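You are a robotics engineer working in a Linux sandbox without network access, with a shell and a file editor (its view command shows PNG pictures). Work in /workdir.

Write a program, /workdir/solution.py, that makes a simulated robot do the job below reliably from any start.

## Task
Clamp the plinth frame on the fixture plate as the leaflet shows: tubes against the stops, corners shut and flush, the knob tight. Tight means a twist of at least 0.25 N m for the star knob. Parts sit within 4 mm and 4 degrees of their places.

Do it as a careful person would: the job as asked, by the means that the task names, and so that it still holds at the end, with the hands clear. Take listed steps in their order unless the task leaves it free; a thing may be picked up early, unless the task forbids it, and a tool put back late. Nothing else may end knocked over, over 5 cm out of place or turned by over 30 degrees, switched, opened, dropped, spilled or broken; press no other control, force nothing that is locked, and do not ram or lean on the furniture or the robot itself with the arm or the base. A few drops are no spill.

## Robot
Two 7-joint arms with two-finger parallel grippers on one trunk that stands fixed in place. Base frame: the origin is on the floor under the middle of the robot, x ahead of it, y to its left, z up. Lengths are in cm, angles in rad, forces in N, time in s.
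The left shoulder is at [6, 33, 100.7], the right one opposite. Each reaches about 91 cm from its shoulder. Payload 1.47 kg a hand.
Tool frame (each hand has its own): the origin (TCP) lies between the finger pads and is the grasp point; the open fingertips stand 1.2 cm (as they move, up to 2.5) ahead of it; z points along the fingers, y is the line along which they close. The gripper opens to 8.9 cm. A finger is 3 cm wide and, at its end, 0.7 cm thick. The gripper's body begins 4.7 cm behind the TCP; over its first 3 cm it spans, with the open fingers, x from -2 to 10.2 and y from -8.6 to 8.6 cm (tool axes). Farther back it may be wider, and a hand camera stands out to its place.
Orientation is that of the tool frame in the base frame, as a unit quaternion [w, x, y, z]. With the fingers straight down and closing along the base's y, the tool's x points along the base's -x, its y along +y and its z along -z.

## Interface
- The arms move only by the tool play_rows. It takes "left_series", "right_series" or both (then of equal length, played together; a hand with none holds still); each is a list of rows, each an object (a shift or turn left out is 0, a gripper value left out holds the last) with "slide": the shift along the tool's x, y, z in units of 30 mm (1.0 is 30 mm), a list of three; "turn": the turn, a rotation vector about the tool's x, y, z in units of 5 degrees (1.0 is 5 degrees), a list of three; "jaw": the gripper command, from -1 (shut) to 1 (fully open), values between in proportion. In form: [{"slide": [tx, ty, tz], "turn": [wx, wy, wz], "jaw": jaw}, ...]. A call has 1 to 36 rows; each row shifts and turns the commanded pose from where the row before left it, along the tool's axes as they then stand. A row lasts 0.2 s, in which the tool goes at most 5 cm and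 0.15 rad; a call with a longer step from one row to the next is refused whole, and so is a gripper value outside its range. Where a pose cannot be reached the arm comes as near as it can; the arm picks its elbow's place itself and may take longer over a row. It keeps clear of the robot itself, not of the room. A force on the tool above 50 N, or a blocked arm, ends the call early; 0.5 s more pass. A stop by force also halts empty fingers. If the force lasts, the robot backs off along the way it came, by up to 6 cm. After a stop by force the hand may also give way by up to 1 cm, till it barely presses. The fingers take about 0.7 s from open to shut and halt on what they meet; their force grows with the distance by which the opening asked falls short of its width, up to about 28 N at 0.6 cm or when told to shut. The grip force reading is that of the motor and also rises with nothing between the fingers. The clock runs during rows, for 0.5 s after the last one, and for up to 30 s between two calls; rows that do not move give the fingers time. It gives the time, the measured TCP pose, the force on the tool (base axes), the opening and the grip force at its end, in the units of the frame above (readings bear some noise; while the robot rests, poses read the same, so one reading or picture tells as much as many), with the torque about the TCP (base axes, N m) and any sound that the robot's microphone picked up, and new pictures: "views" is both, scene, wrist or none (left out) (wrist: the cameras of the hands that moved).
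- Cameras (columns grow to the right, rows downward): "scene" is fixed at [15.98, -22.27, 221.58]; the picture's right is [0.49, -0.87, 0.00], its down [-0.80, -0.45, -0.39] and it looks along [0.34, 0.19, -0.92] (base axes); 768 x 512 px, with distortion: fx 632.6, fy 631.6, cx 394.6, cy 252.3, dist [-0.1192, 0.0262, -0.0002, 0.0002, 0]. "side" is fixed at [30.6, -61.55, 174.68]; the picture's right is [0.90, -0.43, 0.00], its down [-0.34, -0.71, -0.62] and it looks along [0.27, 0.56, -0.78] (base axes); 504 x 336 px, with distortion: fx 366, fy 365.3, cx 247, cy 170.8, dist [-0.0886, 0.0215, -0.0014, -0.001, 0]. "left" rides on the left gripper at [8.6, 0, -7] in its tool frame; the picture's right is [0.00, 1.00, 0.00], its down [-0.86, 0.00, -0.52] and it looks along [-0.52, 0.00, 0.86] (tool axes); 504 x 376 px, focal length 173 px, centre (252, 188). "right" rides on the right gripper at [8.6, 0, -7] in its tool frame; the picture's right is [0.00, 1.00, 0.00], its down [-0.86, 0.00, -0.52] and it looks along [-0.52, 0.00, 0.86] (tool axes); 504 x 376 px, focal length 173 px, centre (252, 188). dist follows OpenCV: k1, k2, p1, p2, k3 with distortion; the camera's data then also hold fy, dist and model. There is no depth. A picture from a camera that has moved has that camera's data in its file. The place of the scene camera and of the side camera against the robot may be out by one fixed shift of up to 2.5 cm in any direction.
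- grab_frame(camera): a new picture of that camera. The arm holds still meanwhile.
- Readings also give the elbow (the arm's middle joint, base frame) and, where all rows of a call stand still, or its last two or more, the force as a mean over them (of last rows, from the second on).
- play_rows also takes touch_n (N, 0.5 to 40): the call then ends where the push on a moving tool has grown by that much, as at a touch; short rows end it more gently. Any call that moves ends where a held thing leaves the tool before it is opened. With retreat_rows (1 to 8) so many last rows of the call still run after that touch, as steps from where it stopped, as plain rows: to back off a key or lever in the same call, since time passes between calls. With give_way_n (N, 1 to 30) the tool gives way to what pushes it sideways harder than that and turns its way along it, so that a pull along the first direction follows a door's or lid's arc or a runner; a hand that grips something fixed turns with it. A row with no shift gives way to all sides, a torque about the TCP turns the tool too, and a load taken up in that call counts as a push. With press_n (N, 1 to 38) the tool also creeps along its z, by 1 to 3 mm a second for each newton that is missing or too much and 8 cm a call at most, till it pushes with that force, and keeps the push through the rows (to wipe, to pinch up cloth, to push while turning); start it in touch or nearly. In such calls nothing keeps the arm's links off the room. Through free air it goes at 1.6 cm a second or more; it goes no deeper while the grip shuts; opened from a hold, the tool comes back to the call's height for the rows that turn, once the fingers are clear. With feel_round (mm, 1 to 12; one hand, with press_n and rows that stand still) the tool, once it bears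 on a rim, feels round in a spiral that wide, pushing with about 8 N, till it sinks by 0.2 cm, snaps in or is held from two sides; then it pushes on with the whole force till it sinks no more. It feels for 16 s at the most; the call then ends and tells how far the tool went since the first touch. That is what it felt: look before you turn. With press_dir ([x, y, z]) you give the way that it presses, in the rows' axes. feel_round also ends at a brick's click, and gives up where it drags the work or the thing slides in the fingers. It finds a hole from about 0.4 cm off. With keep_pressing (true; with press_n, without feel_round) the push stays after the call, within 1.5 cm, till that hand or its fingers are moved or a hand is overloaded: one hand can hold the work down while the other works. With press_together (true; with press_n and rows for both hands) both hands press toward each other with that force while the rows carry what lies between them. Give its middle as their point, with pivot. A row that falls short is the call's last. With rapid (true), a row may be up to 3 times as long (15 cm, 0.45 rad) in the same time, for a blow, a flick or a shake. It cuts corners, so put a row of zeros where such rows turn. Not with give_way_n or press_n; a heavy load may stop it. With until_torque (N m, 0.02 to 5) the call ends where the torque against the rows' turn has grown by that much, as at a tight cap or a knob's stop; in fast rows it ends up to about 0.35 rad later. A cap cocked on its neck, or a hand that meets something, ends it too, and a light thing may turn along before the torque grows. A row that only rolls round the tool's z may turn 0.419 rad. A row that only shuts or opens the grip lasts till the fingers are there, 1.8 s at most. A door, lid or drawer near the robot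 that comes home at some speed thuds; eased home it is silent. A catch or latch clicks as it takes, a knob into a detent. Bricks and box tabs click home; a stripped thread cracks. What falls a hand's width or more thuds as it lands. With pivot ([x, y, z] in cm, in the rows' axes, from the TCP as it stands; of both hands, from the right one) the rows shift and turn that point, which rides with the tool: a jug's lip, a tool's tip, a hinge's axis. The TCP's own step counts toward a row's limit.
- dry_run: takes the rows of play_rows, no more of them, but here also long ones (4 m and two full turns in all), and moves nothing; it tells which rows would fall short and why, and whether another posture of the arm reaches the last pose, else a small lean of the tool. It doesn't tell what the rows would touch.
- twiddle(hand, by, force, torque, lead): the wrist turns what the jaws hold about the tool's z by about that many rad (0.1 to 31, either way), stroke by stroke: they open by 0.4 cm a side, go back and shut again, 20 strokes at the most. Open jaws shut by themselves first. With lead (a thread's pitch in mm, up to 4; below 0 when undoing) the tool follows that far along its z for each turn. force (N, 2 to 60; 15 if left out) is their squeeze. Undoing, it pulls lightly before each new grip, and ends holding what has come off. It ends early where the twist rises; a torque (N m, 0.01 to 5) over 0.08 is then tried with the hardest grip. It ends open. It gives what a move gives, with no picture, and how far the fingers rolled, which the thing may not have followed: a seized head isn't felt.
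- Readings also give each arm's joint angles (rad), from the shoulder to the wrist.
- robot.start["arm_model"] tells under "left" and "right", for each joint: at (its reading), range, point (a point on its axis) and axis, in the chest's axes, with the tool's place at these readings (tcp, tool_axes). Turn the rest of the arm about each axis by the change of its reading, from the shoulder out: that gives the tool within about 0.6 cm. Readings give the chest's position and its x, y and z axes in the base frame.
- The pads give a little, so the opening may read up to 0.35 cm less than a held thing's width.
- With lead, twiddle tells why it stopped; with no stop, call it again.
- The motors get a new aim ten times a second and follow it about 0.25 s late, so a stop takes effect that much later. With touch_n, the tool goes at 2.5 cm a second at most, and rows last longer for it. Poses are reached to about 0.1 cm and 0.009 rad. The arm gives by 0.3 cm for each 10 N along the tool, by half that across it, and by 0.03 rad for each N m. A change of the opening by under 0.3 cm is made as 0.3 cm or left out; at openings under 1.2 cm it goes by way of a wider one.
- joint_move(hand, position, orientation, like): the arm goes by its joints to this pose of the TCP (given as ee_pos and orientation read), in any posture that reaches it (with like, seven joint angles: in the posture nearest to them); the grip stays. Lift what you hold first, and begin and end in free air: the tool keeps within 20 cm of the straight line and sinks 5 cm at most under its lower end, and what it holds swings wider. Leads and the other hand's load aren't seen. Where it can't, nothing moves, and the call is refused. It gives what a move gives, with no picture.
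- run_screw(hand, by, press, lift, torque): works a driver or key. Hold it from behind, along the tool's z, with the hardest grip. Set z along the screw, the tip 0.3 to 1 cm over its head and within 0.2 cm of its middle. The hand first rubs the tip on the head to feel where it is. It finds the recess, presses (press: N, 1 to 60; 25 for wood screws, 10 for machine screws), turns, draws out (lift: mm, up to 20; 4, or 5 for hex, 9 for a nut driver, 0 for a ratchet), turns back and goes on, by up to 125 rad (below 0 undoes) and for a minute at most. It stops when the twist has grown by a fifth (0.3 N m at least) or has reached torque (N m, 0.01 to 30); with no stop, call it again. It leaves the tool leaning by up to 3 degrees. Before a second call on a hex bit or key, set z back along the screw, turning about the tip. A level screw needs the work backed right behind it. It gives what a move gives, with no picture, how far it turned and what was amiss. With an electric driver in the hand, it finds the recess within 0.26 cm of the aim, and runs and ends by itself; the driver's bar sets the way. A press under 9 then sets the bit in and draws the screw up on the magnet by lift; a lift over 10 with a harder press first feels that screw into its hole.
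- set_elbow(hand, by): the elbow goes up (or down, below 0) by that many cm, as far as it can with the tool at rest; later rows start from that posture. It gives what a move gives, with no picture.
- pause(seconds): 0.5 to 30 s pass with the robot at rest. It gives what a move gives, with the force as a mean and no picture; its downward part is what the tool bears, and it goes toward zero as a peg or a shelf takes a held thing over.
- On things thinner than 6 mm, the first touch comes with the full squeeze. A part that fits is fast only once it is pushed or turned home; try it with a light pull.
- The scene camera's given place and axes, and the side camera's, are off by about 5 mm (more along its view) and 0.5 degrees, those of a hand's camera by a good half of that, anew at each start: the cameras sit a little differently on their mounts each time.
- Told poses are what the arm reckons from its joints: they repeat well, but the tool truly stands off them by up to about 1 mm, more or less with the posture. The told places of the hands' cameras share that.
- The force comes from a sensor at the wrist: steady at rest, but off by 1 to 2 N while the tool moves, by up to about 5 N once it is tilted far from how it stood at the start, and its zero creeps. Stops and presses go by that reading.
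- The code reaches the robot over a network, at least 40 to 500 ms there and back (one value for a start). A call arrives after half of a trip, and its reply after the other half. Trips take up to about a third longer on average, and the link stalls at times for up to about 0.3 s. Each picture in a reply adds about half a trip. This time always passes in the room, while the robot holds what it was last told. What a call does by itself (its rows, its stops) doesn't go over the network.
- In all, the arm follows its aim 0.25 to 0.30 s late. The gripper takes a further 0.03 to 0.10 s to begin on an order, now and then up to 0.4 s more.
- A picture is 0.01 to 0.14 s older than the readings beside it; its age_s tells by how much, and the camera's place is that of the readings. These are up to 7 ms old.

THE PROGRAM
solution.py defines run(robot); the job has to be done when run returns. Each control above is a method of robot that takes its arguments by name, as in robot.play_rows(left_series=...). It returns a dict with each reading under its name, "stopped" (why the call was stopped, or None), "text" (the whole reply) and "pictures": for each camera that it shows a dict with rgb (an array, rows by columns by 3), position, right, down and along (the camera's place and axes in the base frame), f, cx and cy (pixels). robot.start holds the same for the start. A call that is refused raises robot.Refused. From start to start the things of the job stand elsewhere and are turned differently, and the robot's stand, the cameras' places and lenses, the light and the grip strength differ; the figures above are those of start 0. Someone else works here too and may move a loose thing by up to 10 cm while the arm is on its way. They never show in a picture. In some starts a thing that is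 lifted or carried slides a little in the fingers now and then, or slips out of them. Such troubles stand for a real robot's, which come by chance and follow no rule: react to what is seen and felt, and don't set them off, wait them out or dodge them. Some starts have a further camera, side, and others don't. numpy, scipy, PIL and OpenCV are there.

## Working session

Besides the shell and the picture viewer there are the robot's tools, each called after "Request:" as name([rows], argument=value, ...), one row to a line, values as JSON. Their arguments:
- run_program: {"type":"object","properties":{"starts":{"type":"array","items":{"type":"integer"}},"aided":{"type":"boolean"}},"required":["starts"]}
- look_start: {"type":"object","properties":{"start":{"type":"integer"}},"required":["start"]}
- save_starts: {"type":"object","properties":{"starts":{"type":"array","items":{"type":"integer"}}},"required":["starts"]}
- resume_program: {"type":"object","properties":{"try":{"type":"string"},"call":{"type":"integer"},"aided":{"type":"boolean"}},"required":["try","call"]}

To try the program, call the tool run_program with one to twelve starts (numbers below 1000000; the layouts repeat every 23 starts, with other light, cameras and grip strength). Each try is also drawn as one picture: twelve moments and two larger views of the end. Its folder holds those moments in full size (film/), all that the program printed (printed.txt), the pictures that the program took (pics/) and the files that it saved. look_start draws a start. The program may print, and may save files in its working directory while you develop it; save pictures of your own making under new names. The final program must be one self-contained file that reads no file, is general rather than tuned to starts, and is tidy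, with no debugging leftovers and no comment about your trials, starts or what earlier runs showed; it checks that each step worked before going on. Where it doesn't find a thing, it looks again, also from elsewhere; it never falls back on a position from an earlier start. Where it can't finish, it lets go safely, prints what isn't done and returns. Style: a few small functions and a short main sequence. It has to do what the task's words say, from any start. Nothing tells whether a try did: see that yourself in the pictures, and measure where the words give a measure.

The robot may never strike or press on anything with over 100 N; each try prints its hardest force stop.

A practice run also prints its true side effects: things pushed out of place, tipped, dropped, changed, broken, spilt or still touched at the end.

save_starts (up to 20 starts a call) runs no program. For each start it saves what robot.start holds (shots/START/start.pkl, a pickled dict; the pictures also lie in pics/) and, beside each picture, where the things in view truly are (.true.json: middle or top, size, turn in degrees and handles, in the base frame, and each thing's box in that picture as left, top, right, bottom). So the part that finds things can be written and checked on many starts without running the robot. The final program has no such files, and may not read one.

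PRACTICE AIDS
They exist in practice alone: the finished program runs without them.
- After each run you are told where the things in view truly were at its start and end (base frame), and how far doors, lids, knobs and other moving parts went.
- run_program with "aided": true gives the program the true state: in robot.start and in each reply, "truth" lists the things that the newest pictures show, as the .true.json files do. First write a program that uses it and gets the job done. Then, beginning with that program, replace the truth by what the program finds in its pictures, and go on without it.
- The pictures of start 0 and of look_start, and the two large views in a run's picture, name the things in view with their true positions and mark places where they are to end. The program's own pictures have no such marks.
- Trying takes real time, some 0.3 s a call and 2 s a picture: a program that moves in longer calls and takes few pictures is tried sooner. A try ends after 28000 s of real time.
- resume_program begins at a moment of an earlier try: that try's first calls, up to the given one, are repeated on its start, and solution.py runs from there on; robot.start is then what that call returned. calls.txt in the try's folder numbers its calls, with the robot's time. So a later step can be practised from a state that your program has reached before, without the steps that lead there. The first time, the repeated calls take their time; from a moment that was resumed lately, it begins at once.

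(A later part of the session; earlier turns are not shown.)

```bash
cd /workdir && cat src/a_base.py src/a_parts.py src/b_view.py
```

```text
"""Clamps the plinth frame on the fixture plate, in the order that the leaflet shows.

Lengths are in cm and angles in degrees. A pose is a 4 x 4 matrix in the base frame. The
plate's frame has its origin at the foot of the stud, with x away from the yellow stripe.
"""
import collections
import contextlib
import functools
import itertools
from dataclasses import dataclass

import cv2
import numpy as np
from scipy import ndimage
from scipy.optimize import least_squares
from scipy.spatial import ConvexHull
from scipy.spatial.transform import Rotation

BENCH = 74.0
PLATE_TOP = 78.0
STUD_HEIGHT = 4.3
HOLES = np.array([(x, y, 0) for x in np.arange(-7.5, 8, 5) for y in np.arange(-12.5, 13, 5)])
HOLE_RADIUS = 0.78
UP = np.array([0.0, 0.0, 1.0])


class Trouble(Exception):
    """A step went wrong; the message tells how."""


# ---------------------------------------------------------------- geometry

def poses(rows):
    """A stack of poses from rows of x, y, z, yaw, pitch and roll."""
    out = np.tile(np.eye(4), (len(rows), 1, 1))
    out[:, :3, :3] = Rotation.from_euler('ZYX', rows[:, 3:], degrees=True).as_matrix()
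    out[:, :3, 3] = rows[:, :3]
    return out


def pose(position=(0, 0, 0), yaw=0.0, pitch=0.0, roll=0.0):
    return poses(np.array([(*position, yaw, pitch, roll)], float))[0]


def tool_pose(position, heading=0.0, tilt=0.0, roll=0.0):
    """Fingers down with the camera toward `heading`; `tilt` swings the fingers that way."""
    return pose(position, heading, -tilt, 180 + roll)


def inv(frame):
    return np.linalg.inv(frame)


def apply(frame, points):
    """The points as seen from outside this frame, or from outside each of a stack of frames."""
    shift = frame[:3, 3] if frame.ndim == 2 else frame[:, None, :3, 3]
    return np.asarray(points, float) @ np.swapaxes(frame[..., :3, :3], -1, -2) + shift


def shifted(frame, by):
    out = frame.copy()
    out[:3, 3] += by
    return out


def yaw_of(frame):
    return np.degrees(np.arctan2(frame[1, 0], frame[0, 0]))


def corners(xs, ys, zs):
    return np.array(list(itertools.product(xs, ys, zs)), float)


def disc(radius, z=0.0, count=24):
    angle = np.arange(count) * 2 * np.pi / count
    return np.stack([radius * np.cos(angle), radius * np.sin(angle), np.full(count, z)], -1)


def cylinder(radius, z0, z1):
    return np.vstack([disc(radius, z0), disc(radius, z1)])


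# ---------------------------------------------------------------- the hand's shape

CAMERA = np.array([8.6, 0.0, -7.0])
CAMERA_TILT = 31.0
FULL_OPENING = 8.9


def fingertip(opening):
    """How far the fingertips stand ahead of the TCP."""
    return np.interp(opening, [0, 2.5, 4, 6, 8.9], [2.47, 2.53, 2.45, 2.14, 1.27])


def finger_elbow(opening):
    """Where the fingers' links stand out farthest, as y and z in the tool frame."""
    openings = [0, 2.5, 6, 8.9]
    return [np.interp(opening, openings, values) for values in ((5.4, 6.5, 7.8, 8.6), (-4, -4.3, -5, -6))]


def finger_shape(opening):
    """The fingers and their links, as convex pieces in the tool frame."""
    half, tip = opening / 2, fingertip(opening)
    elbow_y, elbow_z = finger_elbow(opening)
    pad = np.vstack([corners((-1.6, 1.6), (half, half + 0.75), (tip,)),
                     corners((-1.6, 1.6), (half, half + 1.3), (tip - 4.2,))])
    link = np.vstack([corners((-1.6, 1.6), (half, half + 2.0), (tip - 4.2,)),
                      corners((-1.0, 1.0), (elbow_y,), (elbow_z,)),
                      corners((-1.6, 1.6), (0.5,), (-4.9,))])
    return [piece * (1, side, 1) for piece in (pad, link) for side in (1, -1)]


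# ---------------------------------------------------------------- the things on the bench

@dataclass(frozen=True)
class Stance:
    """A way in which a part comes to rest."""
    pitch: float = 0.0
    roll: float = 0.0
    sink: float = 0.0  # how deep it stands in a hole


@dataclass(frozen=True, eq=False)
class Kind:
    """A shape, with its origin at the middle of its foot and its length along x."""
    name: str
    count: int
    colour: str
    pieces: list    # convex point sets
    faces: list     # the outlines of its flat faces, the top one first
    period: float   # turning it by this much changes nothing
    stances: tuple = (Stance(),)

    @property
    def top(self):
        return self.faces[0]

    @property
    def middle(self):
        return UP * self.top[:, 2].max() / 2

    @property
    def is_round(self):
        return self.period < 180


@dataclass(eq=False)
class Part:
    kind: Kind
    pose: np.ndarray
    score: float = 1.0

    @property
    def pieces(self):
        return [apply(self.pose, piece) for piece in self.kind.pieces]

    @property
    def middle(self):
        return apply(self.pose, self.kind.middle)

    @property
    def foot(self):
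        return np.vstack(self.pieces)[:, 2].min()

    @property
    def upright(self):
        return self.pose[2, 2] > 0.999

    @property
    def on_edge(self):
        return self.kind is BAR and abs(self.pose[2, 1]) > 0.9

    @property
    def leaning(self):
        return all(abs(pose(pitch=stance.pitch, roll=stance.roll) - self.pose)[2, :3].max() > 0.02
                   for stance in self.kind.stances)

    @property
    def astray(self):
        """Whether it lies on or against something else."""
        return self.leaning or self.foot > BENCH + 1


def pieces_of(parts):
    return [piece for part in parts for piece in part.pieces]


def block(name, count, colour, length, width, height, **more):
    box = corners((-length / 2, length / 2), (-width / 2, width / 2), (0, height))
    return Kind(name, count, colour, [box], [box[[1, 3, 7, 5]], box[[2, 3, 7, 6]]], 180, **more)


def star(z):
    rim = disc(1.0, count=36)
    return rim * (1.825 - 0.275 * np.cos(np.arange(36) * np.pi / 3))[:, None] + z * UP


def lobes(k):
    """One of the three pairs of opposite lobes that make up the knob's star."""
    return np.vstack([np.roll(star(z), -6 * k - half, axis=0)[:7] for z in (1.3, 2.7) for half in (0, 18)])


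def resting(kind, pitch=0.0, roll=0.0):
    """The pose of a part that rests in this stance, with its middle over the origin."""
    frame = pose(pitch=pitch, roll=roll) @ pose(-kind.middle)
    return shifted(frame, -UP * Part(kind, frame).foot)


LONG = block('long tube', 2, 'steel', 22.4, 2, 2)
SHORT = block('short tube', 2, 'steel', 8.3, 2, 2)
BAR = block('clamp bar', 1, 'orange', 12.8, 2.5, 1.2, stances=(Stance(), Stance(roll=90)))
STOP = Kind('locating stop', 4, 'brass', [cylinder(1.25, 2, 5), cylinder(0.8, 0, 2)],
            [disc(1.25, 5), disc(1.25, 2), disc(0.8, 0)], 15,
            (Stance(), Stance(90), Stance(180), Stance(sink=2)))
KNOB = Kind('star knob', 1, 'black', [*map(lobes, range(3)), cylinder(1, 0, 1.3)],
            [star(2.7), star(1.3), disc(1, 0)], 60, (Stance(), Stance(58), Stance(90), Stance(180)))
PARTS = (LONG, SHORT, BAR, KNOB, STOP)
RACK = block('rack', 1, 'brown', 10, 10, 2.4)
PLATE = Kind('plate', 1, 'dark', [corners((-10, 10), (-15, 15), (-4, 0)),
                                  cylinder(0.5, 0, STUD_HEIGHT)], [], 360)
BOARD = np.array([(0, -21, 0.4), (0, 21, 0.4), (13.4, 21, 26.5), (13.4, -21, 26.5)])
LEAFLET = Kind('leaflet', 2, 'grey', [np.vstack([BOARD, corners((0, 19.3), (-21, 21), (0,))])],
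               [BOARD], 360)


# ---------------------------------------------------------------- pictures

class View:
    """A picture from a hand's camera. `mount` corrects the camera's told place and axes."""

    def __init__(self, picture, tool, opening, mount):
        self.rgb = picture['rgb'].astype(np.float32)
        self.shades = cv2.GaussianBlur(np.sqrt(self.rgb), (0, 0), 0.6)
        self.focal = picture['f']
        self.centre = np.array([picture['cx'], picture['cy']]) - 0.5
        self.told_place = np.array(picture['position'], float)
        self.told_axes = np.array([picture['right'], picture['down'], picture['along']]).T
        self.tool, self.opening = tool, opening
        self.set_mount(mount)
        self.clear = self.clear_of_hand()
        self.plate = np.zeros_like(self.clear)

    def set_mount(self, mount):
        self.place = self.told_place + self.told_axes @ mount[:3]
        self.axes = self.told_axes @ Rotation.from_rotvec(mount[3:]).as_matrix()

    def pixel(self, points):
        local = (points - self.place) @ self.axes
        return local[..., :2] / np.maximum(local[..., 2:], 0.05) * self.focal + self.centre

    def on_level(self, pixels, z):
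        flat = (pixels - self.centre) / self.focal
        rays = np.concatenate([flat, np.ones_like(flat[..., :1])], -1) @ self.axes.T
        return self.place + rays * (z - self.place[2]) / np.minimum(rays[..., 2:], -1e-3)

    def outline(self, points):
        hull = cv2.convexHull(self.pixel(points).astype(np.float32))
        return hull[:, 0].astype(float)

    def mask(self, pieces, grow=0):
        """The pixels that these convex pieces cover."""
        out = np.zeros(self.rgb.shape[:2], np.uint8)
        for piece in pieces:
            hull = np.clip(self.outline(piece), -4000, 4000)
            cv2.fillConvexPoly(out, np.round(hull * 16).astype(np.int32), 1, shift=4)
        if grow:
            out = cv2.dilate(out, np.ones((2 * grow + 1, 2 * grow + 1), np.uint8))
        return out > 0

    def clear_of_hand(self):
        palm = corners((-2, 3.2), (-5.2, 5.2), (-4.7, -8.0))
        pieces = [apply(self.tool, piece) for piece in finger_shape(self.opening) + [palm]]
        return np.pad(~self.mask(pieces, grow=6)[4:-4, 4:-4], 4)

    def read(self, layer, pixels):
        grid = pixels.reshape(-1, *pixels.shape[-2:]).astype(np.float32)
        values = cv2.remap(np.asarray(layer, np.float32), grid, None, cv2.INTER_LINEAR)
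        return values.reshape(pixels.shape[:-1] + layer.shape[2:])

    def sample(self, layer, points):
        """The layer's values where these points show, and 0 outside the picture."""
        return self.read(layer, self.pixel(points))

    def shows(self, points):
        """1 for the points that neither the hand, a leaflet nor the plate hides, else 0."""
        low = points[..., 2].max() < PLATE_TOP - 0.1
        return self.sample(self.clear & ~self.plate if low else self.clear, points)

    def log_colour(self):
        log = np.log(cv2.GaussianBlur(self.rgb, (0, 0), 0.7) + 3)
        return np.stack([log[..., 0] - log[..., 1], log[..., 1] - log[..., 2], log[..., 1]], -1)

    def sort_colours(self, wood):
        """Rates each pixel for each material, against the colour of the bench's wood."""
        red, yellow, light = np.moveaxis(self.log_colour() - wood, -1, 0)
        grey = ramp(yellow, -0.08, -0.2) * ramp(red, 0.1, 0.03)
        glare, gloom = ramp(light, 0.35, 0.55), ramp(light, -0.85, -1.15)
        brass = ramp(yellow - 1.6 * red, 0.02, 0.14) * ramp(yellow + light, -1.0, -0.6)
        self.layers = {
            'wood': ramp(abs(red), 0.1, 0.06) * ramp(abs(yellow), 0.16, 0.1),
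            'grey': grey,
            'dark': np.maximum(grey * ramp(light, -0.1, -0.5), gloom),
            'brass': np.maximum(brass, glare),
            'orange': ramp(red - 0.2 * yellow, 0.2, 0.34),
            'brown': (ramp(red, 0.08, 0.13) * ramp(red, 0.33, 0.27)
                      * ramp(yellow - 1.6 * red, 0.1, 0.02)),
        }

    def mark_plate(self, plate):
        """Notes where the plate shows. There, tubes are lighter than it, and the knob shows by its edges."""
        self.plate = self.mask(plate.pieces[:1], grow=1)
        light, shown = self.log_colour()[..., 2], self.plate & self.clear
        slope = cv2.GaussianBlur(np.hypot(*np.gradient(light)), (0, 0), 1.5)
        busy = ramp(slope / np.percentile(np.append(slope[shown], 1), 25), 1.8, 3)
        busy[self.mask([apply(plate.pose, hole + disc(HOLE_RADIUS)) for hole in HOLES], grow=3)] /= 2
        light -= np.median(np.append(light[shown], 0))
        light -= cv2.medianBlur(np.uint8(np.clip(light * shown * 60 + 128, 0, 255)), 61) / 60 - 128 / 60
        grey, dark = self.layers['grey'], self.layers['dark']
        self.layers['steel'] = np.where(self.plate, grey * ramp(light, 0.15, 0.4), grey)
        self.layers['black'] = np.maximum(grey, dark) * np.where(self.plate, busy * ramp(light, 0.5, 0.3), 1)


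def ramp(values, low, high):
    return np.clip((values - low) / (high - low), 0, 1)


def wood_colour(views):
    """The commonest warm colour in these views."""
    pixels = np.vstack([view.log_colour()[view.clear][::7] for view in views])
    pixels = pixels[pixels[:, 2] > np.median(pixels[:, 2])]
    colour = np.median(pixels[pixels[:, 1] > np.percentile(pixels[:, 1], 50)], axis=0)
    for _ in range(3):
        colour = np.median(pixels[np.all(abs(pixels - colour)[:, :2] < 0.08, axis=1)], axis=0)
    return colour
```

```bash
cd /workdir && cat src/c_search.py src/d_find.py src/e_bench.py
```

```text
# ---------------------------------------------------------------- searching the bench

CELL = 0.25
MAP_CORNER = np.array([24.0, -50.0])
MAP = np.stack(np.meshgrid(np.arange(24, 102, CELL), np.arange(-50, 84, CELL), indexing='ij'), -1)


def cell_of(points):
    cells = np.round((points[..., :2] - MAP_CORNER) / CELL).astype(int)
    return tuple(np.clip(cells[..., k], 0, MAP.shape[k] - 1) for k in range(2))


def map_at(z):
    return np.dstack([MAP, np.full(MAP.shape[:2], z)])


def evidence(views, colour, z, every=1):
    """For each cell at this level: 1 where the views show the colour, -1 where not, 0 unseen."""
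    total, weight, points = 0.0, 0.02, map_at(z)[::every, ::every]
    for view in views:
        value = view.sample(view.layers[colour], points)
        say = view.shows(points) * (2 - value) * (20 / np.linalg.norm(points - view.place, axis=-1)) ** 2
        total, weight = total + say * (2 * value - 1), weight + say
    return (total / weight).astype(np.float32)


def patch(xs, ys):
    """Points that fill a rectangle."""
    return corners(np.arange(xs[0], xs[1] + 1e-6, 0.15), np.arange(ys[0], ys[1] + 1e-6, 0.15), [0])


def match(maps, pattern, yaws):
    """Slides weighted patches over their maps; gives the best score and its yaw for each cell."""
    def slid(key, yaw):
        points = np.vstack([points for points, _ in pattern[key]])
        weights = np.concatenate([np.full(len(p), weight / len(p)) for p, weight in pattern[key]])
        cells = np.round(apply(pose(yaw=yaw), points)[:, :2] / CELL).astype(int)
        reach = abs(cells).max(axis=0)
        kernel = np.zeros(2 * reach + 1, np.float32)
        np.add.at(kernel, tuple((cells + reach).T), weights)
        return cv2.filter2D(maps[key], -1, kernel, borderType=cv2.BORDER_CONSTANT)

    best, best_yaw = -np.inf, 0
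    for yaw in yaws:
        score = sum(slid(key, yaw) for key in pattern)
        best, best_yaw = np.maximum(best, score), np.where(score > best, yaw, best_yaw)
    return best, best_yaw


def find_plate(views):
    """The plate's rough pose: a dark rectangle with a yellow stripe along one long side."""
    sides = np.vstack([patch((-10, 10), (15.3, 16.5)), patch((-10, 10), (-16.5, -15.3))])
    pattern = {'dark': [(patch((-8.6, 9.7), (-14.7, 14.7)), 0.4), (sides, -0.3)],
               'brass': [(patch((-9.7, -9.1), (-14.7, 14.7)), 0.3)]}
    maps = {colour: evidence(views, colour, PLATE_TOP) for colour in pattern}
    score, yaw = match(maps, pattern, np.arange(-60, 61, 2))
    best = np.unravel_index(np.argmax(score), score.shape)
    return pose((*MAP[best], PLATE_TOP), yaw[best]) if score[best] > 0.5 else None


def find_leaflets(views):
    """Rough poses of the leaflets' stands: grey along the front, with no wood showing under them."""
    grey = [(patch((0.3, 3), (-20.7, 20.7)), 0.3), (patch((-2.5, -0.5), (-21, 21)), -0.3)]
    for side in ((1, 1, 1), (1, -1, 1)):
        grey += [(patch((0.3, 4), (18.5, 20.7)) * side, 0.1), (patch((0, 10), (21.4, 23)) * side, -0.1)]
    maps = {'grey': evidence(views, 'grey', BENCH + 0.5),
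            'wood': np.maximum(evidence(views, 'wood', BENCH), 0)}
    pattern = {'grey': grey, 'wood': [(patch((0.5, 10), (-20.5, 20.5)), -2)]}
    score, yaw = match(maps, pattern, np.arange(-20, 21, 2))
    for cell in map(tuple, np.argwhere((score == ndimage.maximum_filter(score, 11)) & (score > 0.3))):
        yield Part(LEAFLET, pose((*MAP[cell], BENCH), yaw[cell]), score[cell])


def hole_pixels(view, plate, parts=()):
    """Where the holes that no part hides show in this view: their places on the plate and their pixels."""
    clear = view.clear & ~view.mask(pieces_of(parts), grow=1)
    step, span = 0.05, np.arange(-40, 41)
    window = np.stack(np.meshgrid(span, span, [0], indexing='ij'), -1)[:, :, 0] * step
    ring = np.exp(-((np.linalg.norm(window, axis=-1) - HOLE_RADIUS) / 0.1) ** 2)[20:-20, 20:-20]
    places, pixels = [], []
    for hole in HOLES:
        points = apply(plate, hole + window)
        if view.sample(clear, points[22:-22, 22:-22]).min() < 0.99:
            continue
        shades = ndimage.gaussian_filter(view.sample(view.rgb, points), (2, 2, 0))
        slope = np.linalg.norm(np.gradient(shades, axis=(0, 1)), axis=(0, -1))
        answer = cv2.matchTemplate(np.sqrt(slope), ring.astype(np.float32), cv2.TM_CCOEFF_NORMED)
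        if answer.max() > 0.5:
            peak = np.array(ndimage.center_of_mass(np.maximum(answer - 0.9 * answer.max(), 0)))
            places.append(hole)
            pixels.append(view.pixel(apply(plate, hole + (*(peak - 20) * step, 0))))
    return np.reshape(places, (-1, 3)), np.reshape(pixels, (-1, 2))


def calibrate(views, plate):
    """Fits the plate's pose and the camera's mount to the holes, and tells whether they agree."""
    def misfit(x, holes):
        gaps = []
        for view, (places, pixels) in zip(views, holes):
            view.set_mount(x[4:])
            gaps.append((view.on_level(pixels, x[2]) - apply(pose(x[:3], x[3]), places)).ravel())
        return np.r_[np.concatenate(gaps), x[2] - PLATE_TOP, x[4:7] / 10, x[7:] * 5]

    x = np.r_[plate[:3, 3], yaw_of(plate), np.zeros(6)]
    for _ in range(3):
        holes = [hole_pixels(view, pose(x[:3], x[3])) for view in views]
        fit = least_squares(misfit, x, args=(holes,), loss='soft_l1', f_scale=0.04)
        x = fit.x
        misfit(x, holes)
    agree = sum(len(places) for places, _ in holes) >= len(HOLES) and np.percentile(abs(fit.fun), 80) < 0.05
    return pose(x[:3], x[3]), x[4:], agree


def register(view, plate, parts):
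    """The plate's pose as this one view has it, which takes out the arm's own error."""
    places, pixels = hole_pixels(view, plate, parts)
    guess = np.r_[plate[:3, 3], yaw_of(plate)]

    def misfit(x):
        gaps = view.on_level(pixels, x[2]) - apply(pose(x[:3], x[3]), places)
        return np.r_[gaps.ravel(), (x - guess) * (0.1, 0.1, 0.3, 0.05)]

    x = least_squares(misfit, guess, loss='cauchy', f_scale=0.04).x if len(places) > 2 else guess
    return pose(x[:3], x[3])


# ---------------------------------------------------------------- finding the parts

def along(outline, count):
    """The same number of points on each side of an outline, and the way that side runs."""
    sides = np.roll(outline, -1, axis=0) - outline
    shares = (np.arange(count) + 0.5) / count
    points = outline[:, None] + sides[:, None] * shares[:, None]
    return points.reshape(-1, 3), np.repeat(sides, count, axis=0)


def with_normals(view, part, outlines):
    """Points on these outlines of the part, and the normals there in the picture."""
    points, runs = map(np.vstack, zip(*[along(line, max(2, 64 // len(line))) for line in outlines]))
    runs = view.pixel(apply(part.pose, points + runs / 50)) - view.pixel(apply(part.pose, points))
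    return np.c_[points, runs[:, ::-1] * (1, -1) / (np.linalg.norm(runs, axis=1, keepdims=True) + 1e-9)]


def silhouette(view, part, pieces):
    """Points and normals along the outer edge of these pieces of the part."""
    placed = [apply(part.pose, piece) for piece in pieces]
    hulls = [cv2.convexHull(np.float32(view.pixel(piece)), returnPoints=False)[:, 0] for piece in placed]
    rims = with_normals(view, part, [piece[hull] for piece, hull in zip(pieces, hulls)])
    body, spots = view.mask(placed), view.pixel(apply(part.pose, rims[:, :3]))
    return rims[view.read(body, spots + 2 * rims[:, 3:]) * view.read(body, spots - 2 * rims[:, 3:]) < 0.5]


def edges_of(view, part):
    """The edges of the faces that look up; for a round part, or with no such face, the silhouette."""
    kind = part.kind
    ways = [face.mean(axis=0) - kind.middle for face in kind.faces]
    faces = [face for face, way in zip(kind.faces, ways)
             if part.pose[2, :3] @ way > 0.7 * np.linalg.norm(way) or kind is LEAFLET]
    edges = [with_normals(view, part, faces)] if faces and kind is not KNOB else []
    if kind.is_round or not faces:
        pin_hidden = kind is STOP and part.pose[2, 2] > 0.7
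        edges.append(silhouette(view, part, kind.pieces[:1] if pin_hidden else kind.pieces))
    return np.hsplit(np.vstack(edges), [3])


def contrasts(view, edges, frames, gap):
    """The contrast across each edge point, with the part at each of these poses."""
    points, normals = edges
    pixels = view.pixel(apply(frames, points))
    steps = view.read(view.shades, pixels + gap * normals) - view.read(view.shades, pixels - gap * normals)
    return np.linalg.norm(steps, axis=-1)


def refine(views, part, span=0.6):
    """Shifts and turns the part till its edges lie on those of the pictures, and scores it."""
    lever = np.linalg.norm(np.vstack(part.kind.pieces)[:, :2], axis=1).max()
    steps = np.linspace(-1, 1, 7)
    turns = [0] if part.kind is STOP and abs(part.pose[2, 2]) > 0.999 else steps * (1 + (part.kind is KNOB))
    nudges = np.array(list(itertools.product(steps, steps, [0], np.degrees(turns) / lever, [0], [0])))
    while span > 0.03:
        frames = pose(part.middle) @ poses(nudges * span) @ pose(-part.middle) @ part.pose
        total = np.zeros(len(frames))
        for view in views:
            scale = view.focal / np.linalg.norm(view.place - part.middle)
            edges = edges_of(view, part)
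            contrast = contrasts(view, edges, frames, max(1.0, span * scale / 3))
            total += np.sqrt(contrast) @ view.shows(apply(part.pose, edges[0])) * scale
        part = Part(part.kind, frames[np.argmax(total)] if total.any() else part.pose)
        span /= 2
    return Part(part.kind, part.pose, likeness(views, part))


@functools.lru_cache
def probes(kind):
    """Points inside a part, points just outside it, and points inside it but not in its pin or hub."""
    extent = np.vstack(kind.pieces)
    points = np.random.default_rng(0).uniform(extent.min(axis=0) - 1, extent.max(axis=0) + 1, (4000, 3))
    hulls = [ConvexHull(piece).equations for piece in kind.pieces]
    gaps = [(points @ hull[:, :3].T + hull[:, 3]).max(axis=1) for hull in hulls]
    gap, head = np.min(gaps, axis=0), np.min(gaps[:-1] or gaps, axis=0)
    return points[gap < -0.2][:100], points[(gap > 0.3) & (gap < 0.9)][:150], points[head < -0.2][:100]


def likeness(views, part):
    """From 0 to 1: how well the pictures bear out the part's colour and edges."""
    def tally(values, shown):
        return np.array([values @ shown, shown.sum()]) / len(shown)

    inside = apply(part.pose, probes(part.kind)[2])
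    inside = inside[inside[:, 2] > np.median(inside[:, 2])]
    layer = {'steel': 'grey', 'black': 'dark'}.get(part.kind.colour, part.kind.colour)
    colour, edge = np.zeros(2), np.zeros(2)
    for view in views:
        weight = (20 / np.linalg.norm(view.place - part.middle)) ** 2
        colour += weight * tally(view.sample(view.layers[layer], inside), view.shows(inside))
        edges = edges_of(view, part)
        close, wide = [contrasts(view, edges, part.pose[None], gap)[0] for gap in (1.5, 4)]
        sharp = ramp(close, 0.25, 0.75) * (ramp(close / (wide + 0.01), 0.3, 0.65) if part.kind is KNOB else 1)
        edge += weight * tally(sharp, view.shows(apply(part.pose, edges[0])))
    return colour[0] / (colour[1] + 0.02) * edge[0] / (edge[1] + 0.02)


VOXEL = 2 * CELL
LEVELS = np.arange(BENCH + VOXEL / 2, BENCH + 11, VOXEL)
FIRST_VOXEL = np.r_[MAP_CORNER, LEVELS[0]]


class Search:
    """Looks for one kind of part in any stance, in the space that the views show in its colour."""

    def __init__(self, views, kind, heights, where):
        self.kind, self.where, self.random = kind, where, np.random.default_rng(0)
        self.support = -widen(-np.where(where, heights, BENCH), 0.25)
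        self.space = np.dstack([evidence(views, kind.colour, z, 2) for z in LEVELS])
        standing_out = ndimage.uniform_filter(self.space, 2) - ndimage.uniform_filter(self.space, (13, 13, 2))
        over = LEVELS - widen(heights, 0.25)[::2, ::2, None]
        self.space[over < 0] = 0
        seeds = (standing_out > 0.5) & (over > 0) & (over < 4) & where[::2, ::2, None]
        self.seeds = np.argwhere(seeds) * VOXEL + FIRST_VOXEL
        self.extent = np.vstack(kind.pieces) - kind.middle
        self.inside, self.outside = [points - kind.middle for points in probes(kind)[:2]]
        self.lever = np.ptp(self.extent, axis=0).max() / 2

    def dropped(self, rows, stance):
        """The rows, each set on what stands there, or on the bench if that is nearer."""
        frames = poses(rows)
        lowest = apply(frames, self.extent)[..., 2].min(axis=1)
        floor = self.support[cell_of(apply(frames, self.inside[:30]))].max(axis=1)
        floor = np.maximum(floor - stance.sink, BENCH)
        if self.kind is not STOP or stance.pitch:
            floor[lowest < (floor + BENCH) / 2] = BENCH
        return rows + np.outer(floor - lowest, (0, 0, 1, 0, 0, 0))

    def scores(self, rows):
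        """Up to 1, for its colour inside a part (most of all high up) and none around it."""
        def mean(points, weights):
            values = ndimage.map_coordinates(self.space, ((points - FIRST_VOXEL) / VOXEL).T, order=1).T
            return np.average(values, axis=1, weights=weights)

        frames = poses(rows)
        inside, outside = apply(frames, self.inside), apply(frames, self.outside)
        lowest = inside[..., 2].min(axis=1, keepdims=True)
        filled = mean(inside, np.minimum(inside[..., 2] - lowest, 1.5))
        return (filled - mean(outside, outside[..., 2] > lowest)) / 2

    def climb(self, rows, stance, lean):
        """Moves each of the rows to the best score near it."""
        reach = np.array([1, 1, 1, 57 / self.lever, 57 / self.lever, 0])
        for span in np.geomspace(1.5, 0.1, 14):
            nudges = self.random.normal(size=(24, 6)) * (self.random.random((24, 6)) < 0.6) * reach * span
            nudges[0] = 0
            tries = (rows[:, None] + nudges).reshape(-1, 6)
            tries[:, 4] = np.clip(tries[:, 4], stance.pitch - lean, stance.pitch + lean)
            tries = self.dropped(tries, stance)
            scores = self.scores(tries).reshape(len(rows), -1)
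            rows = tries.reshape(len(rows), -1, 6)[np.arange(len(rows)), scores.argmax(axis=1)]
        return rows

    def leaders(self, rows, count):
        """The best rows, with no two in one place."""
        batches = np.array_split(rows, len(rows) // 1000 + 1)
        scores, chosen = np.concatenate([self.scores(batch) for batch in batches]), []
        scores *= self.where[cell_of(rows)]
        while len(chosen) < count and scores.max() > 0:
            chosen.append(rows[np.argmax(scores)])
            scores[np.linalg.norm(rows[:, :3] - chosen[-1][:3], axis=1) < 2] = 0
        return np.reshape(chosen, (-1, 6))

    def candidates(self, stance, lean):
        """The best rough poses in this stance, or leaning out of it by up to that much."""
        count, random = int(1500 * self.lever), self.random
        if not len(self.seeds):
            return []
        rows = np.c_[random.choice(self.seeds, count), random.uniform(-180, 180, count),
                     stance.pitch + random.uniform(-lean, lean, count), np.full(count, stance.roll)]
        rows = self.leaders(self.dropped(rows, stance), 24)
        if not len(rows):
            return []
        rows = self.leaders(self.climb(rows, stance, lean), 8)
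        scores = self.scores(rows) - lean / 250 - stance.pitch / 3000
        return [Part(self.kind, frame, score)
                for frame, score in zip(poses(rows) @ pose(-self.kind.middle), scores) if score > 0.15]


# ---------------------------------------------------------------- the bench as a height map

CLUTTER_HEIGHT = 7.0
BARE = np.full(MAP.shape[:2], BENCH, np.float32)


def stamp(heights, pieces):
    """Raises the map to the upper faces of these convex pieces."""
    for piece in pieces:
        low, high = cell_of(piece.min(axis=0)), cell_of(piece.max(axis=0))
        window = np.s_[low[0]:high[0] + 1, low[1]:high[1] + 1]
        rim, faces = ConvexHull(piece[:, :2]).equations, ConvexHull(piece).equations
        roof = faces[faces[:, 2] > 0.05]
        inside = (MAP[window] @ rim[:, :2].T + rim[:, 2]).max(axis=-1) < CELL / 4
        top = (-(MAP[window] @ roof[:, :2].T + roof[:, 3]) / roof[:, 2]).min(axis=-1)
        heights[window] = np.maximum(heights[window], np.where(inside, top, 0))
    return heights


def widen(heights, by):
    size = 2 * round(by / CELL) + 1
    return cv2.dilate(heights, cv2.getStructuringElement(cv2.MORPH_ELLIPSE, (size, size)))


def footprint(part):
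    return stamp(np.zeros(MAP.shape[:2], np.float32), part.pieces) > 0


def bench_top(views):
    """The cells of the bench's top."""
    wood = ndimage.binary_opening(evidence(views, 'wood', BENCH) > 0.7, np.ones((13, 13)))
    hull = cv2.convexHull(np.argwhere(wood)[:, ::-1].astype(np.int32))
    return cv2.fillConvexPoly(np.zeros(wood.shape, np.uint8), hull, 1) > 0


def clutter(views, top, known):
    """The heights of whatever else stands on the bench: space that no view sees through."""
    pixels = np.dstack(np.indices(views[0].clear.shape)[::-1]).astype(float)
    inner, layers = ndimage.binary_erosion(top, iterations=3), []
    for view in views:
        wood = view.clear & (view.layers['wood'] > 0.5)
        told = view.mask(pieces_of(known), grow=3)
        other = view.clear & ~wood & ~told & inner[cell_of(view.on_level(pixels, BENCH))]
        layers.append(np.dstack([wood, other]))
    heights = BARE.copy()
    rising = np.ones(MAP.shape[:2], bool)
    for z in np.arange(BENCH + 0.5, BENCH + CLUTTER_HEIGHT, 1.0):
        votes = sum(view.sample(layer, map_at(z)) for view, layer in zip(views, layers))
        solid = ndimage.binary_opening((votes[..., 0] < 0.5) & (votes[..., 1] > 1.5), np.ones((3, 3)))
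        rising = solid & ndimage.binary_dilation(rising, iterations=3)
        heights[rising] = z + 0.5
    return heights


def likeliest(parts, count, least):
    """The parts with the best scores, no two of them in one place."""
    chosen, taken = [], np.zeros(MAP.shape[:2], bool)
    for part in sorted(parts, key=lambda part: -part.score):
        cells = footprint(part)
        if len(chosen) < count and part.score > least and taken[cells].mean() < 0.25:
            chosen.append(part)
            taken |= cells
    return chosen


class Bench:
    """What is known to stand on the bench."""

    def __init__(self, plate):
        self.plate = Part(PLATE, plate)
        self.leaflets, self.racks, self.loose = [], [], []
        self.placed = {}  # for each step that is done or nearly, its part as seen in the plate's frame
        self.tight, self.surveys = False, 0
        self.mended, self.failed = collections.Counter(), collections.Counter()
        self.top, self.clutter, self.others = None, BARE, BARE

    @property
    def fitted(self):
        return [Part(part.kind, self.plate.pose @ part.pose) for part in self.placed.values()]

    @property
    def things(self):
        return [self.plate] + self.leaflets + self.racks + self.fitted + self.loose

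    def heights(self, without=None):
        things = [thing for thing in self.things
                  if without is None or not np.array_equal(thing.pose, without.pose)]
        return stamp(self.clutter.copy(), pieces_of(things))

    def under_plate(self, part):
        """Whether the part would catch on the plate's rim if it were lifted."""
        rim = widen(footprint(self.plate).astype(np.uint8), 0.25)
        return part.pose[2, 3] < PLATE_TOP - 2.5 and rim[footprint(part)].any()

    def screen(self, view):
        """Tells a view what the plate and the leaflets hide in it."""
        view.mark_plate(self.plate)
        view.clear &= ~view.mask(pieces_of(self.leaflets), grow=2)
        return view

    def find(self, views, kind):
        """The parts of this kind that are not yet fitted."""
        count = kind.count - sum(part.kind is kind for part in self.fitted)
        if not count:
            return []
        known = [part for part in self.fitted + self.loose
                 if part.kind.colour == kind.colour or (kind is KNOB and part in self.loose)]
        for view in views:
            view.layers[kind.colour][view.mask(pieces_of(known), grow=1)] = 0.5
        search, found = Search(views, kind, self.heights(), self.top & (self.others == BENCH)), []
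        taken = stamp(BARE.copy(), pieces_of(known))
        for lean in (0,) if kind is RACK else (0, 30):
            for rough in (part for stance in kind.stances for part in search.candidates(stance, lean)):
                seen = refine(views, rough, 0.8)
                if seen.middle[2] > taken[cell_of(seen.middle)]:
                    found.append(Part(kind, seen.pose, (seen.score + rough.score) / 2))
            found = likeliest(found, count, 0.55 if kind is KNOB else 0.48)
            if sum(part.score > 0.72 for part in found) == count:
                break
        return found

    def take_stock(self, views):
        """Finds the loose parts anew. Whatever else the first full count shows is left alone for good."""
        self.top = bench_top([self.screen(view) for view in views])
        if not self.leaflets:
            self.leaflets = [refine(views, rough, 0.8) for rough in likeliest(find_leaflets(views), 2, 0.3)]
        self.racks, self.loose, self.clutter = [], [], self.others
        self.racks = self.find([self.screen(view) for view in views], RACK)
        for kind in PARTS:
            self.loose += self.find(views, kind)
        self.clutter = clutter(views, self.top, self.things)
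        if self.others is BARE and self.all_found():
            own = stamp(BARE.copy(), pieces_of(self.loose))
            self.others = np.where(widen(own, 1) > BENCH, BARE, -widen(-widen(self.clutter, 6), 6))

    def all_found(self):
        sure = [part for part in self.loose if part.score > 0.65]
        return len(sure) + len(self.placed) == sum(kind.count for kind in PARTS)
```

Request:
run_program(starts=[1008,1009,1010,1011,1012,1013,1014,1015], aided=false)

```text
start 1008: the program ran to its end; ended at 1146 s after 448 calls; force stops 0; side effects: none; picture: runs/042_start1008/film.png
truly, at the start (base frame, cm): locating stop middle [58.2, -25.5, 76.9], turned -92.0 degrees; locating stop middle [74.4, -9.1, 76.5], turned 170.0 degrees; locating stop middle [78.2, -26.8, 76.5], turned 58.0 degrees; locating stop middle [63.5, -31.3, 76.9], turned -92.0 degrees; long tube middle [57.9, 27.2, 75.0], turned -177.0 degrees; short tube middle [61.0, 39.6, 75.0], turned -178.0 degrees; short tube middle [76.7, 39.4, 75.0], turned 16.0 degrees; long tube middle [54.5, 32.7, 75.0], turned 6.0 degrees; clamp bar middle [55.8, -14.2, 74.6], turned -79.0 degrees; star knob middle [40.9, -18.4, 75.3], turned -124.0 degrees; ball handle middle [61.5, 47.0, 76.5], turned -90.0 degrees; push cap middle [55.5, 47.5, 74.8], turned -90.0 degrees
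truly, at the end (base frame, cm): locating stop middle [69.0, -1.5, 78.5], turned -67.0 degrees; locating stop middle [64.0, 18.5, 78.5], turned -128.0 degrees; locating stop middle [69.0, 13.5, 78.5], turned 81.0 degrees; locating stop middle [64.0, -6.5, 78.5], turned -169.0 degrees; long tube middle [56.5, 6.0, 79.0], turned 90.0 degrees; short tube middle [61.6, 16.3, 79.0], turned 180.0 degrees; short tube middle [61.6, -4.3, 79.0], turned 0.0 degrees; long tube middle [66.8, 6.0, 79.0], turned -90.0 degrees; clamp bar middle [61.6, 5.9, 80.6], turned -90.0 degrees; star knob middle [61.5, 6.0, 82.5], turned -115.0 degrees; ball handle middle [61.5, 47.0, 76.5], turned -90.0 degrees; push cap middle [55.5, 47.5, 74.8], turned -90.0 degrees; angle stop middle [68.5, 46.0, 76.5], turned -90.0 degrees; bending lever middle [60.7, 53.5, 76.2], turned 0.0 degrees; square stop rack middle [60.8, -28.5, 75.2], turned -92.0 degrees; tall stop middle [73.5, 46.0, 77.3], turned -90.0 degrees
Looking again, since the right hand stopped short (the held thing left the tool).
Looking again, since the short tube is no longer where it was.
The frame is clamped.

start 1009: the program ran to its end; ended at 872 s after 317 calls; force stops 0; side effects: none; picture: runs/042_start1009/film.png
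truly, at the start (base frame, cm): locating stop middle [63.8, -18.3, 76.9], turned -79.0 degrees; locating stop middle [70.1, -11.3, 76.5], turned 50.0 degrees; locating stop middle [73.4, -31.5, 76.5], turned -26.0 degrees; locating stop middle [79.8, -19.5, 76.5], turned 15.0 degrees; long tube middle [53.4, 25.6, 75.0], turned -179.0 degrees; short tube middle [50.6, 40.5, 75.0], turned 31.0 degrees; short tube middle [75.8, 39.1, 75.0], turned -170.0 degrees; long tube middle [63.1, 31.2, 75.0], turned -4.0 degrees; clamp bar middle [51.3, -11.7, 74.6], turned 78.0 degrees; star knob middle [54.9, -24.4, 75.3], turned -136.0 degrees; square stop rack middle [67.1, -20.5, 75.2], turned -79.0 degrees
truly, at the end (base frame, cm): locating stop middle [69.0, 13.5, 78.5], turned -56.0 degrees; locating stop middle [64.0, -6.5, 78.5], turned -6.0 degrees; locating stop middle [69.0, -1.5, 78.5], turned 10.0 degrees; locating stop middle [64.0, 18.5, 78.5], turned 48.0 degrees; long tube middle [56.4, 5.9, 79.0], turned 90.0 degrees; short tube middle [61.6, 16.3, 79.0], turned 0.0 degrees; short tube middle [61.6, -4.3, 79.0], turned -180.0 degrees; long tube middle [66.8, 5.9, 79.0], turned -90.0 degrees; clamp bar middle [61.4, 6.1, 80.6], turned 90.0 degrees; star knob middle [61.5, 6.0, 82.5], turned -112.0 degrees; ball handle middle [61.5, 47.0, 76.5], turned -90.0 degrees; push cap middle [55.5, 47.5, 74.8], turned -90.0 degrees; angle stop middle [68.5, 46.0, 76.5], turned -90.0 degrees; bending lever middle [60.7, 53.5, 76.2], turned 0.0 degrees; tall stop middle [73.5, 46.0, 77.3], turned -90.0 degrees; short stop rack middle [71.0, 46.0, 75.0], turned -90.0 degrees
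The frame is clamped.

start 1010: the program ran to its end; ended at 842 s after 318 calls; force stops 0; side effects: none; picture: runs/042_start1010/film.png
truly, at the start (base frame, cm): locating stop middle [68.3, -15.4, 76.5], turned -85.0 degrees; locating stop middle [64.0, -10.7, 76.5], turned -58.0 degrees; locating stop middle [60.7, -31.1, 76.9], turned -85.0 degrees; locating stop middle [81.3, -24.9, 76.5], turned -63.0 degrees; long tube middle [55.9, 26.6, 75.0], turned -3.0 degrees; short tube middle [51.1, 35.1, 75.0], turned 0.0 degrees; short tube middle [69.0, 38.4, 75.0], turned 3.0 degrees; long tube middle [75.0, 33.0, 75.0], turned 3.0 degrees; clamp bar middle [40.1, -6.6, 74.6], turned 5.0 degrees; star knob middle [57.1, -10.7, 75.3], turned -146.0 degrees; square stop rack middle [63.3, -28.1, 75.2], turned -85.0 degrees
truly, at the end (base frame, cm): locating stop middle [69.0, 13.5, 78.5], turned -67.0 degrees; locating stop middle [64.0, -6.5, 78.5], turned -108.0 degrees; locating stop middle [69.0, -1.5, 78.5], turned -60.0 degrees; locating stop middle [64.0, 18.5, 78.5], turned -19.0 degrees; long tube middle [56.5, 6.0, 79.0], turned -90.0 degrees; short tube middle [61.6, 16.3, 79.0], turned 0.0 degrees; short tube middle [61.6, -4.3, 79.0], turned 0.0 degrees; long tube middle [66.8, 5.9, 79.0], turned -90.0 degrees; clamp bar middle [61.4, 6.0, 80.6], turned 90.0 degrees; star knob middle [61.5, 6.0, 82.5], turned -120.0 degrees; ball handle middle [61.5, 47.0, 76.5], turned -90.0 degrees; push cap middle [55.5, 47.5, 74.8], turned -90.0 degrees; angle stop middle [68.5, 46.0, 76.5], turned -90.0 degrees; bending lever middle [60.7, 53.5, 76.2], turned 0.0 degrees; tall stop middle [73.5, 46.0, 77.3], turned -90.0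 degrees; square stop rack middle [63.2, -28.1, 75.2], turned -85.0 degrees
The frame is clamped.

start 1011: the program ran to its end; ended at 1077 s after 441 calls; force stops 0; side effects: none; picture: runs/042_start1011/film.png
truly, at the start (base frame, cm): locating stop middle [66.6, -19.9, 76.9], turned -97.0 degrees; locating stop middle [89.0, -20.0, 76.5], turned 17.0 degrees; locating stop middle [64.5, -32.4, 76.5], turned 23.0 degrees; locating stop middle [77.7, -16.9, 76.5], turned 82.0 degrees; long tube middle [54.7, 26.4, 75.0], turned -4.0 degrees; short tube middle [69.9, 38.9, 75.0], turned -20.0 degrees; short tube middle [91.6, 35.6, 75.0], turned 76.0 degrees; long tube middle [64.8, 31.5, 75.0], turned 1.0 degrees; clamp bar middle [62.8, -11.8, 74.6], turned -86.0 degrees; star knob middle [42.3, -18.3, 75.3], turned -75.0 degrees
truly, at the end (base frame, cm): locating stop middle [69.0, 13.5, 78.5], turned -70.0 degrees; locating stop middle [64.0, -6.5, 78.5], turned 17.0 degrees; locating stop middle [69.0, -1.5, 78.5], turned 56.0 degrees; locating stop middle [64.0, 18.5, 78.5], turned 64.0 degrees; long tube middle [56.5, 6.0, 79.0], turned -90.0 degrees; short tube middle [61.6, 16.3, 79.0], turned 0.0 degrees; short tube middle [61.6, -4.3, 79.0], turned 0.0 degrees; long tube middle [66.8, 5.9, 79.0], turned -90.0 degrees; clamp bar middle [61.6, 6.0, 80.6], turned -90.0 degrees; star knob middle [61.5, 6.0, 82.5], turned -59.0 degrees; angle stop middle [68.5, 46.0, 76.5], turned -90.0 degrees; bending lever middle [60.7, 53.5, 76.2], turned 0.0 degrees; tall stop middle [73.5, 46.0, 77.3], turned -90.0 degrees; short stop rack middle [71.0, 46.0, 75.0], turned -90.0 degrees; square stop rack middle [69.0, -23.1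, 75.2], turned -97.0 degrees; leaflet middle [85.9, 70.0, 87.3], turned -90.0 degrees
Looking again, since the short tube is no longer where it was.
The frame is clamped.

start 1012: the program ran to its end; ended at 928 s after 317 calls; force stops 0; side effects: none; picture: runs/042_start1012/film.png
truly, at the start (base frame, cm): locating stop middle [61.4, -11.2, 76.5], turned 46.0 degrees; locating stop middle [72.0, -22.8, 76.9], turned -95.0 degrees; locating stop middle [65.9, -27.9, 76.9], turned -95.0 degrees; locating stop middle [84.1, -29.3, 76.5], turned 5.0 degrees; long tube middle [56.8, 27.3, 75.0], turned 5.0 degrees; short tube middle [57.0, 40.8, 75.0], turned -171.0 degrees; short tube middle [83.6, 33.7, 75.0], turned -162.0 degrees; long tube middle [59.7, 35.3, 75.0], turned -5.0 degrees; clamp bar middle [63.1, -34.0, 74.6], turned 88.0 degrees; star knob middle [54.1, -14.8, 75.3], turned 35.0 degrees
truly, at the end (base frame, cm): locating stop middle [64.0, -6.5, 78.5], turned -9.0 degrees; locating stop middle [69.0, 13.5, 78.5], turned -70.0 degrees; locating stop middle [69.0, -1.5, 78.5], turned -73.0 degrees; locating stop middle [64.0, 18.5, 78.5], turned 53.0 degrees; long tube middle [56.4, 6.1, 79.0], turned -90.0 degrees; short tube middle [61.6, 16.3, 79.0], turned -180.0 degrees; short tube middle [61.6, -4.3, 79.0], turned -180.0 degrees; long tube middle [66.8, 6.0, 79.0], turned -90.0 degrees; clamp bar middle [61.6, 6.1, 80.6], turned 90.0 degrees; star knob middle [61.5, 6.0, 82.5], turned 11.0 degrees; ball handle middle [61.5, 47.0, 76.5], turned -90.0 degrees; push cap middle [55.5, 47.5, 74.8], turned -90.0 degrees; angle stop middle [68.5, 46.0, 76.5], turned -90.0 degrees; bending lever middle [60.7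, 53.5, 76.2], turned 0.0 degrees; tall stop middle [73.5, 46.0, 77.3], turned -90.0 degrees; short stop rack middle [71.0, 46.0, 75.0], turned -90.0 degrees
The frame is clamped.

start 1013: the program ran to its end; ended at 930 s after 369 calls; force stops 0; side effects: none; picture: runs/042_start1013/film.png
truly, at the start (base frame, cm): locating stop middle [69.1, -21.0, 76.9], turned -90.0 degrees; locating stop middle [61.5, -14.7, 76.5], turned -34.0 degrees; locating stop middle [69.1, -26.6, 76.9], turned -90.0 degrees; locating stop middle [80.9, -26.6, 76.5], turned 33.0 degrees; long tube middle [60.9, 25.8, 75.0], turned -6.0 degrees; short tube middle [54.5, 37.7, 75.0], turned 8.0 degrees; short tube middle [82.1, 33.7, 75.0], turned -127.0 degrees; long tube middle [64.9, 33.2, 75.0], turned -2.0 degrees; clamp bar middle [43.8, -11.5, 74.6], turned 3.0 degrees; star knob middle [51.9, -11.1, 75.3], turned 61.0 degrees
truly, at the end (base frame, cm): locating stop middle [64.0, -6.5, 78.5], turned -79.0 degrees; locating stop middle [69.0, 13.5, 78.5], turned -1.0 degrees; locating stop middle [69.0, -1.5, 78.5], turned -63.0 degrees; locating stop middle [64.0, 18.5, 78.5], turned 69.0 degrees; long tube middle [56.5, 5.9, 79.0], turned -90.0 degrees; short tube middle [61.6, 16.3, 79.0], turned 0.0 degrees; short tube middle [61.6, -4.3, 79.0], turned -180.0 degrees; long tube middle [66.8, 6.0, 79.0], turned -90.0 degrees; clamp bar middle [61.4, 5.9, 80.6], turned 90.0 degrees; star knob middle [61.5, 6.0, 82.5], turned 65.0 degrees; ball handle middle [61.5, 47.0, 76.5], turned -90.0 degrees; push cap middle [55.5, 47.5, 74.8], turned -90.0 degrees; angle stop middle [68.5, 46.0, 76.5], turned -90.0 degrees; bending lever middle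 [60.7, 53.5, 76.2], turned 0.0 degrees; tall stop middle [73.5, 46.0, 77.3], turned -90.0 degrees; short stop rack middle [71.0, 46.0, 75.0], turned -90.0 degrees
Looking again, since the long tube is no longer where it was.
The frame is clamped.

start 1014: the program ran to its end; ended at 1040 s after 392 calls; force stops 0; side effects: none; picture: runs/042_start1014/film.png
truly, at the start (base frame, cm): locating stop middle [68.1, -12.8, 76.5], turned 5.0 degrees; locating stop middle [81.7, -23.5, 75.3], turned -87.0 degrees; locating stop middle [59.4, -30.7, 76.5], turned -86.0 degrees; locating stop middle [85.8, -27.2, 76.5], turned 143.0 degrees; long tube middle [60.8, 27.3, 75.0], turned 174.0 degrees; short tube middle [42.6, 37.0, 75.0], turned 154.0 degrees; short tube middle [73.5, 38.3, 75.0], turned -22.0 degrees; long tube middle [65.0, 32.0, 75.0], turned 0.0 degrees; clamp bar middle [45.4, 0.6, 74.6], turned 111.0 degrees; star knob middle [60.7, -22.7, 75.3], turned -99.0 degrees; push cap middle [55.5, 47.5, 74.8], turned -90.0 degrees; bending lever middle [60.7, 53.5, 76.2], turned 0.0 degrees; square stop rack middle [72.0, -23.5, 75.2], turned -90.0 degrees; ball handle middle [61.5, 47.0, 76.5], turned -90.0 degrees; spacer ring middle [55.0, 85.5, 74.4], turned -90.0 degrees
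truly, at the end (base frame, cm): locating stop middle [69.0, 13.5, 78.5], turned -17.0 degrees; locating stop middle [64.0, -6.5, 78.5], turned -167.0 degrees; locating stop middle [69.0, -1.5, 78.5], turned -53.0 degrees; locating stop middle [64.0, 18.5, 78.5], turned 171.0 degrees; long tube middle [56.4, 6.0, 79.0], turned 90.0 degrees; short tube middle [61.6, 16.3, 79.0], turned 180.0 degrees; short tube middle [61.6, -4.3, 79.0], turned 0.0 degrees; long tube middle [66.8, 6.0, 79.0], turned -90.0 degrees; clamp bar middle [61.5, 6.0, 80.6], turned 90.0 degrees; star knob middle [61.5, 6.0, 82.5], turned -122.0 degrees; ball handle middle [61.5, 47.0, 76.5], turned -90.0 degrees; push cap middle [55.5, 47.5, 74.8], turned -90.0 degrees; angle stop middle [68.5, 46.0, 76.5], turned -90.0 degrees; bending lever middle [60.7, 53.5, 76.2], turned 0.0 degrees; tall stop middle [73.5, 46.0, 77.3], turned -90.0 degrees; short stop rack middle [71.0, 46.0, 75.0], turned -90.0 degrees
The frame is clamped.

start 1015: the program ran to its end; ended at 847 s after 319 calls; force stops 0; side effects: none; picture: runs/042_start1015/film.png
truly, at the start (base frame, cm): locating stop middle [69.2, -20.7, 76.9], turned -90.0 degrees; locating stop middle [73.0, -12.6, 76.5], turned 92.0 degrees; locating stop middle [69.2, -26.3, 76.9], turned -90.0 degrees; locating stop middle [80.2, -21.8, 76.5], turned -83.0 degrees; long tube middle [49.8, 26.1, 75.0], turned -176.0 degrees; short tube middle [54.7, 40.5, 75.0], turned -58.0 degrees; short tube middle [78.4, 39.5, 75.0], turned 175.0 degrees; long tube middle [66.3, 31.2, 75.0], turned 0.0 degrees; clamp bar middle [48.8, -19.6, 74.6], turned -163.0 degrees; star knob middle [56.9, -19.2, 75.3], turned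 -127.0 degrees; push cap middle [55.5, 47.5, 74.8], turned -90.0 degrees; ball handle middle [61.5, 47.0, 76.5], turned -90.0 degrees
truly, at the end (base frame, cm): locating stop middle [64.0, 18.5, 78.5], turned -53.0 degrees; locating stop middle [64.0, -6.5, 78.5], turned 146.0 degrees; locating stop middle [69.0, -1.5, 78.5], turned -64.0 degrees; locating stop middle [69.0, 13.5, 78.5], turned -60.0 degrees; long tube middle [56.5, 5.9, 79.0], turned 90.0 degrees; short tube middle [61.6, 16.3, 79.0], turned 0.0 degrees; short tube middle [61.6, -4.3, 79.0], turned 180.0 degrees; long tube middle [66.8, 6.0, 79.0], turned -90.0 degrees; clamp bar middle [61.4, 5.9, 80.6], turned -90.0 degrees; star knob middle [61.5, 6.0, 82.5], turned -116.0 degrees; ball handle middle [61.5, 47.0, 76.5], turned -90.0 degrees; push cap middle [55.5, 47.5, 74.8], turned -90.0 degrees; angle stop middle [68.5, 46.0, 76.5], turned -90.0 degrees; bending lever middle [60.7, 53.5, 76.2], turned 0.0 degrees; tall stop middle [73.5, 46.0, 77.3], turned -90.0 degrees; short stop rack middle [71.0, 46.0, 75.0], turned -90.0 degrees
The frame is clamped.
```

```bash
cd /workdir; md5sum solution.py final_v2.py
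```

```text
f794b85bcb16dd52e089540461d08b35  solution.py
f794b85bcb16dd52e089540461d08b35  final_v2.py
```

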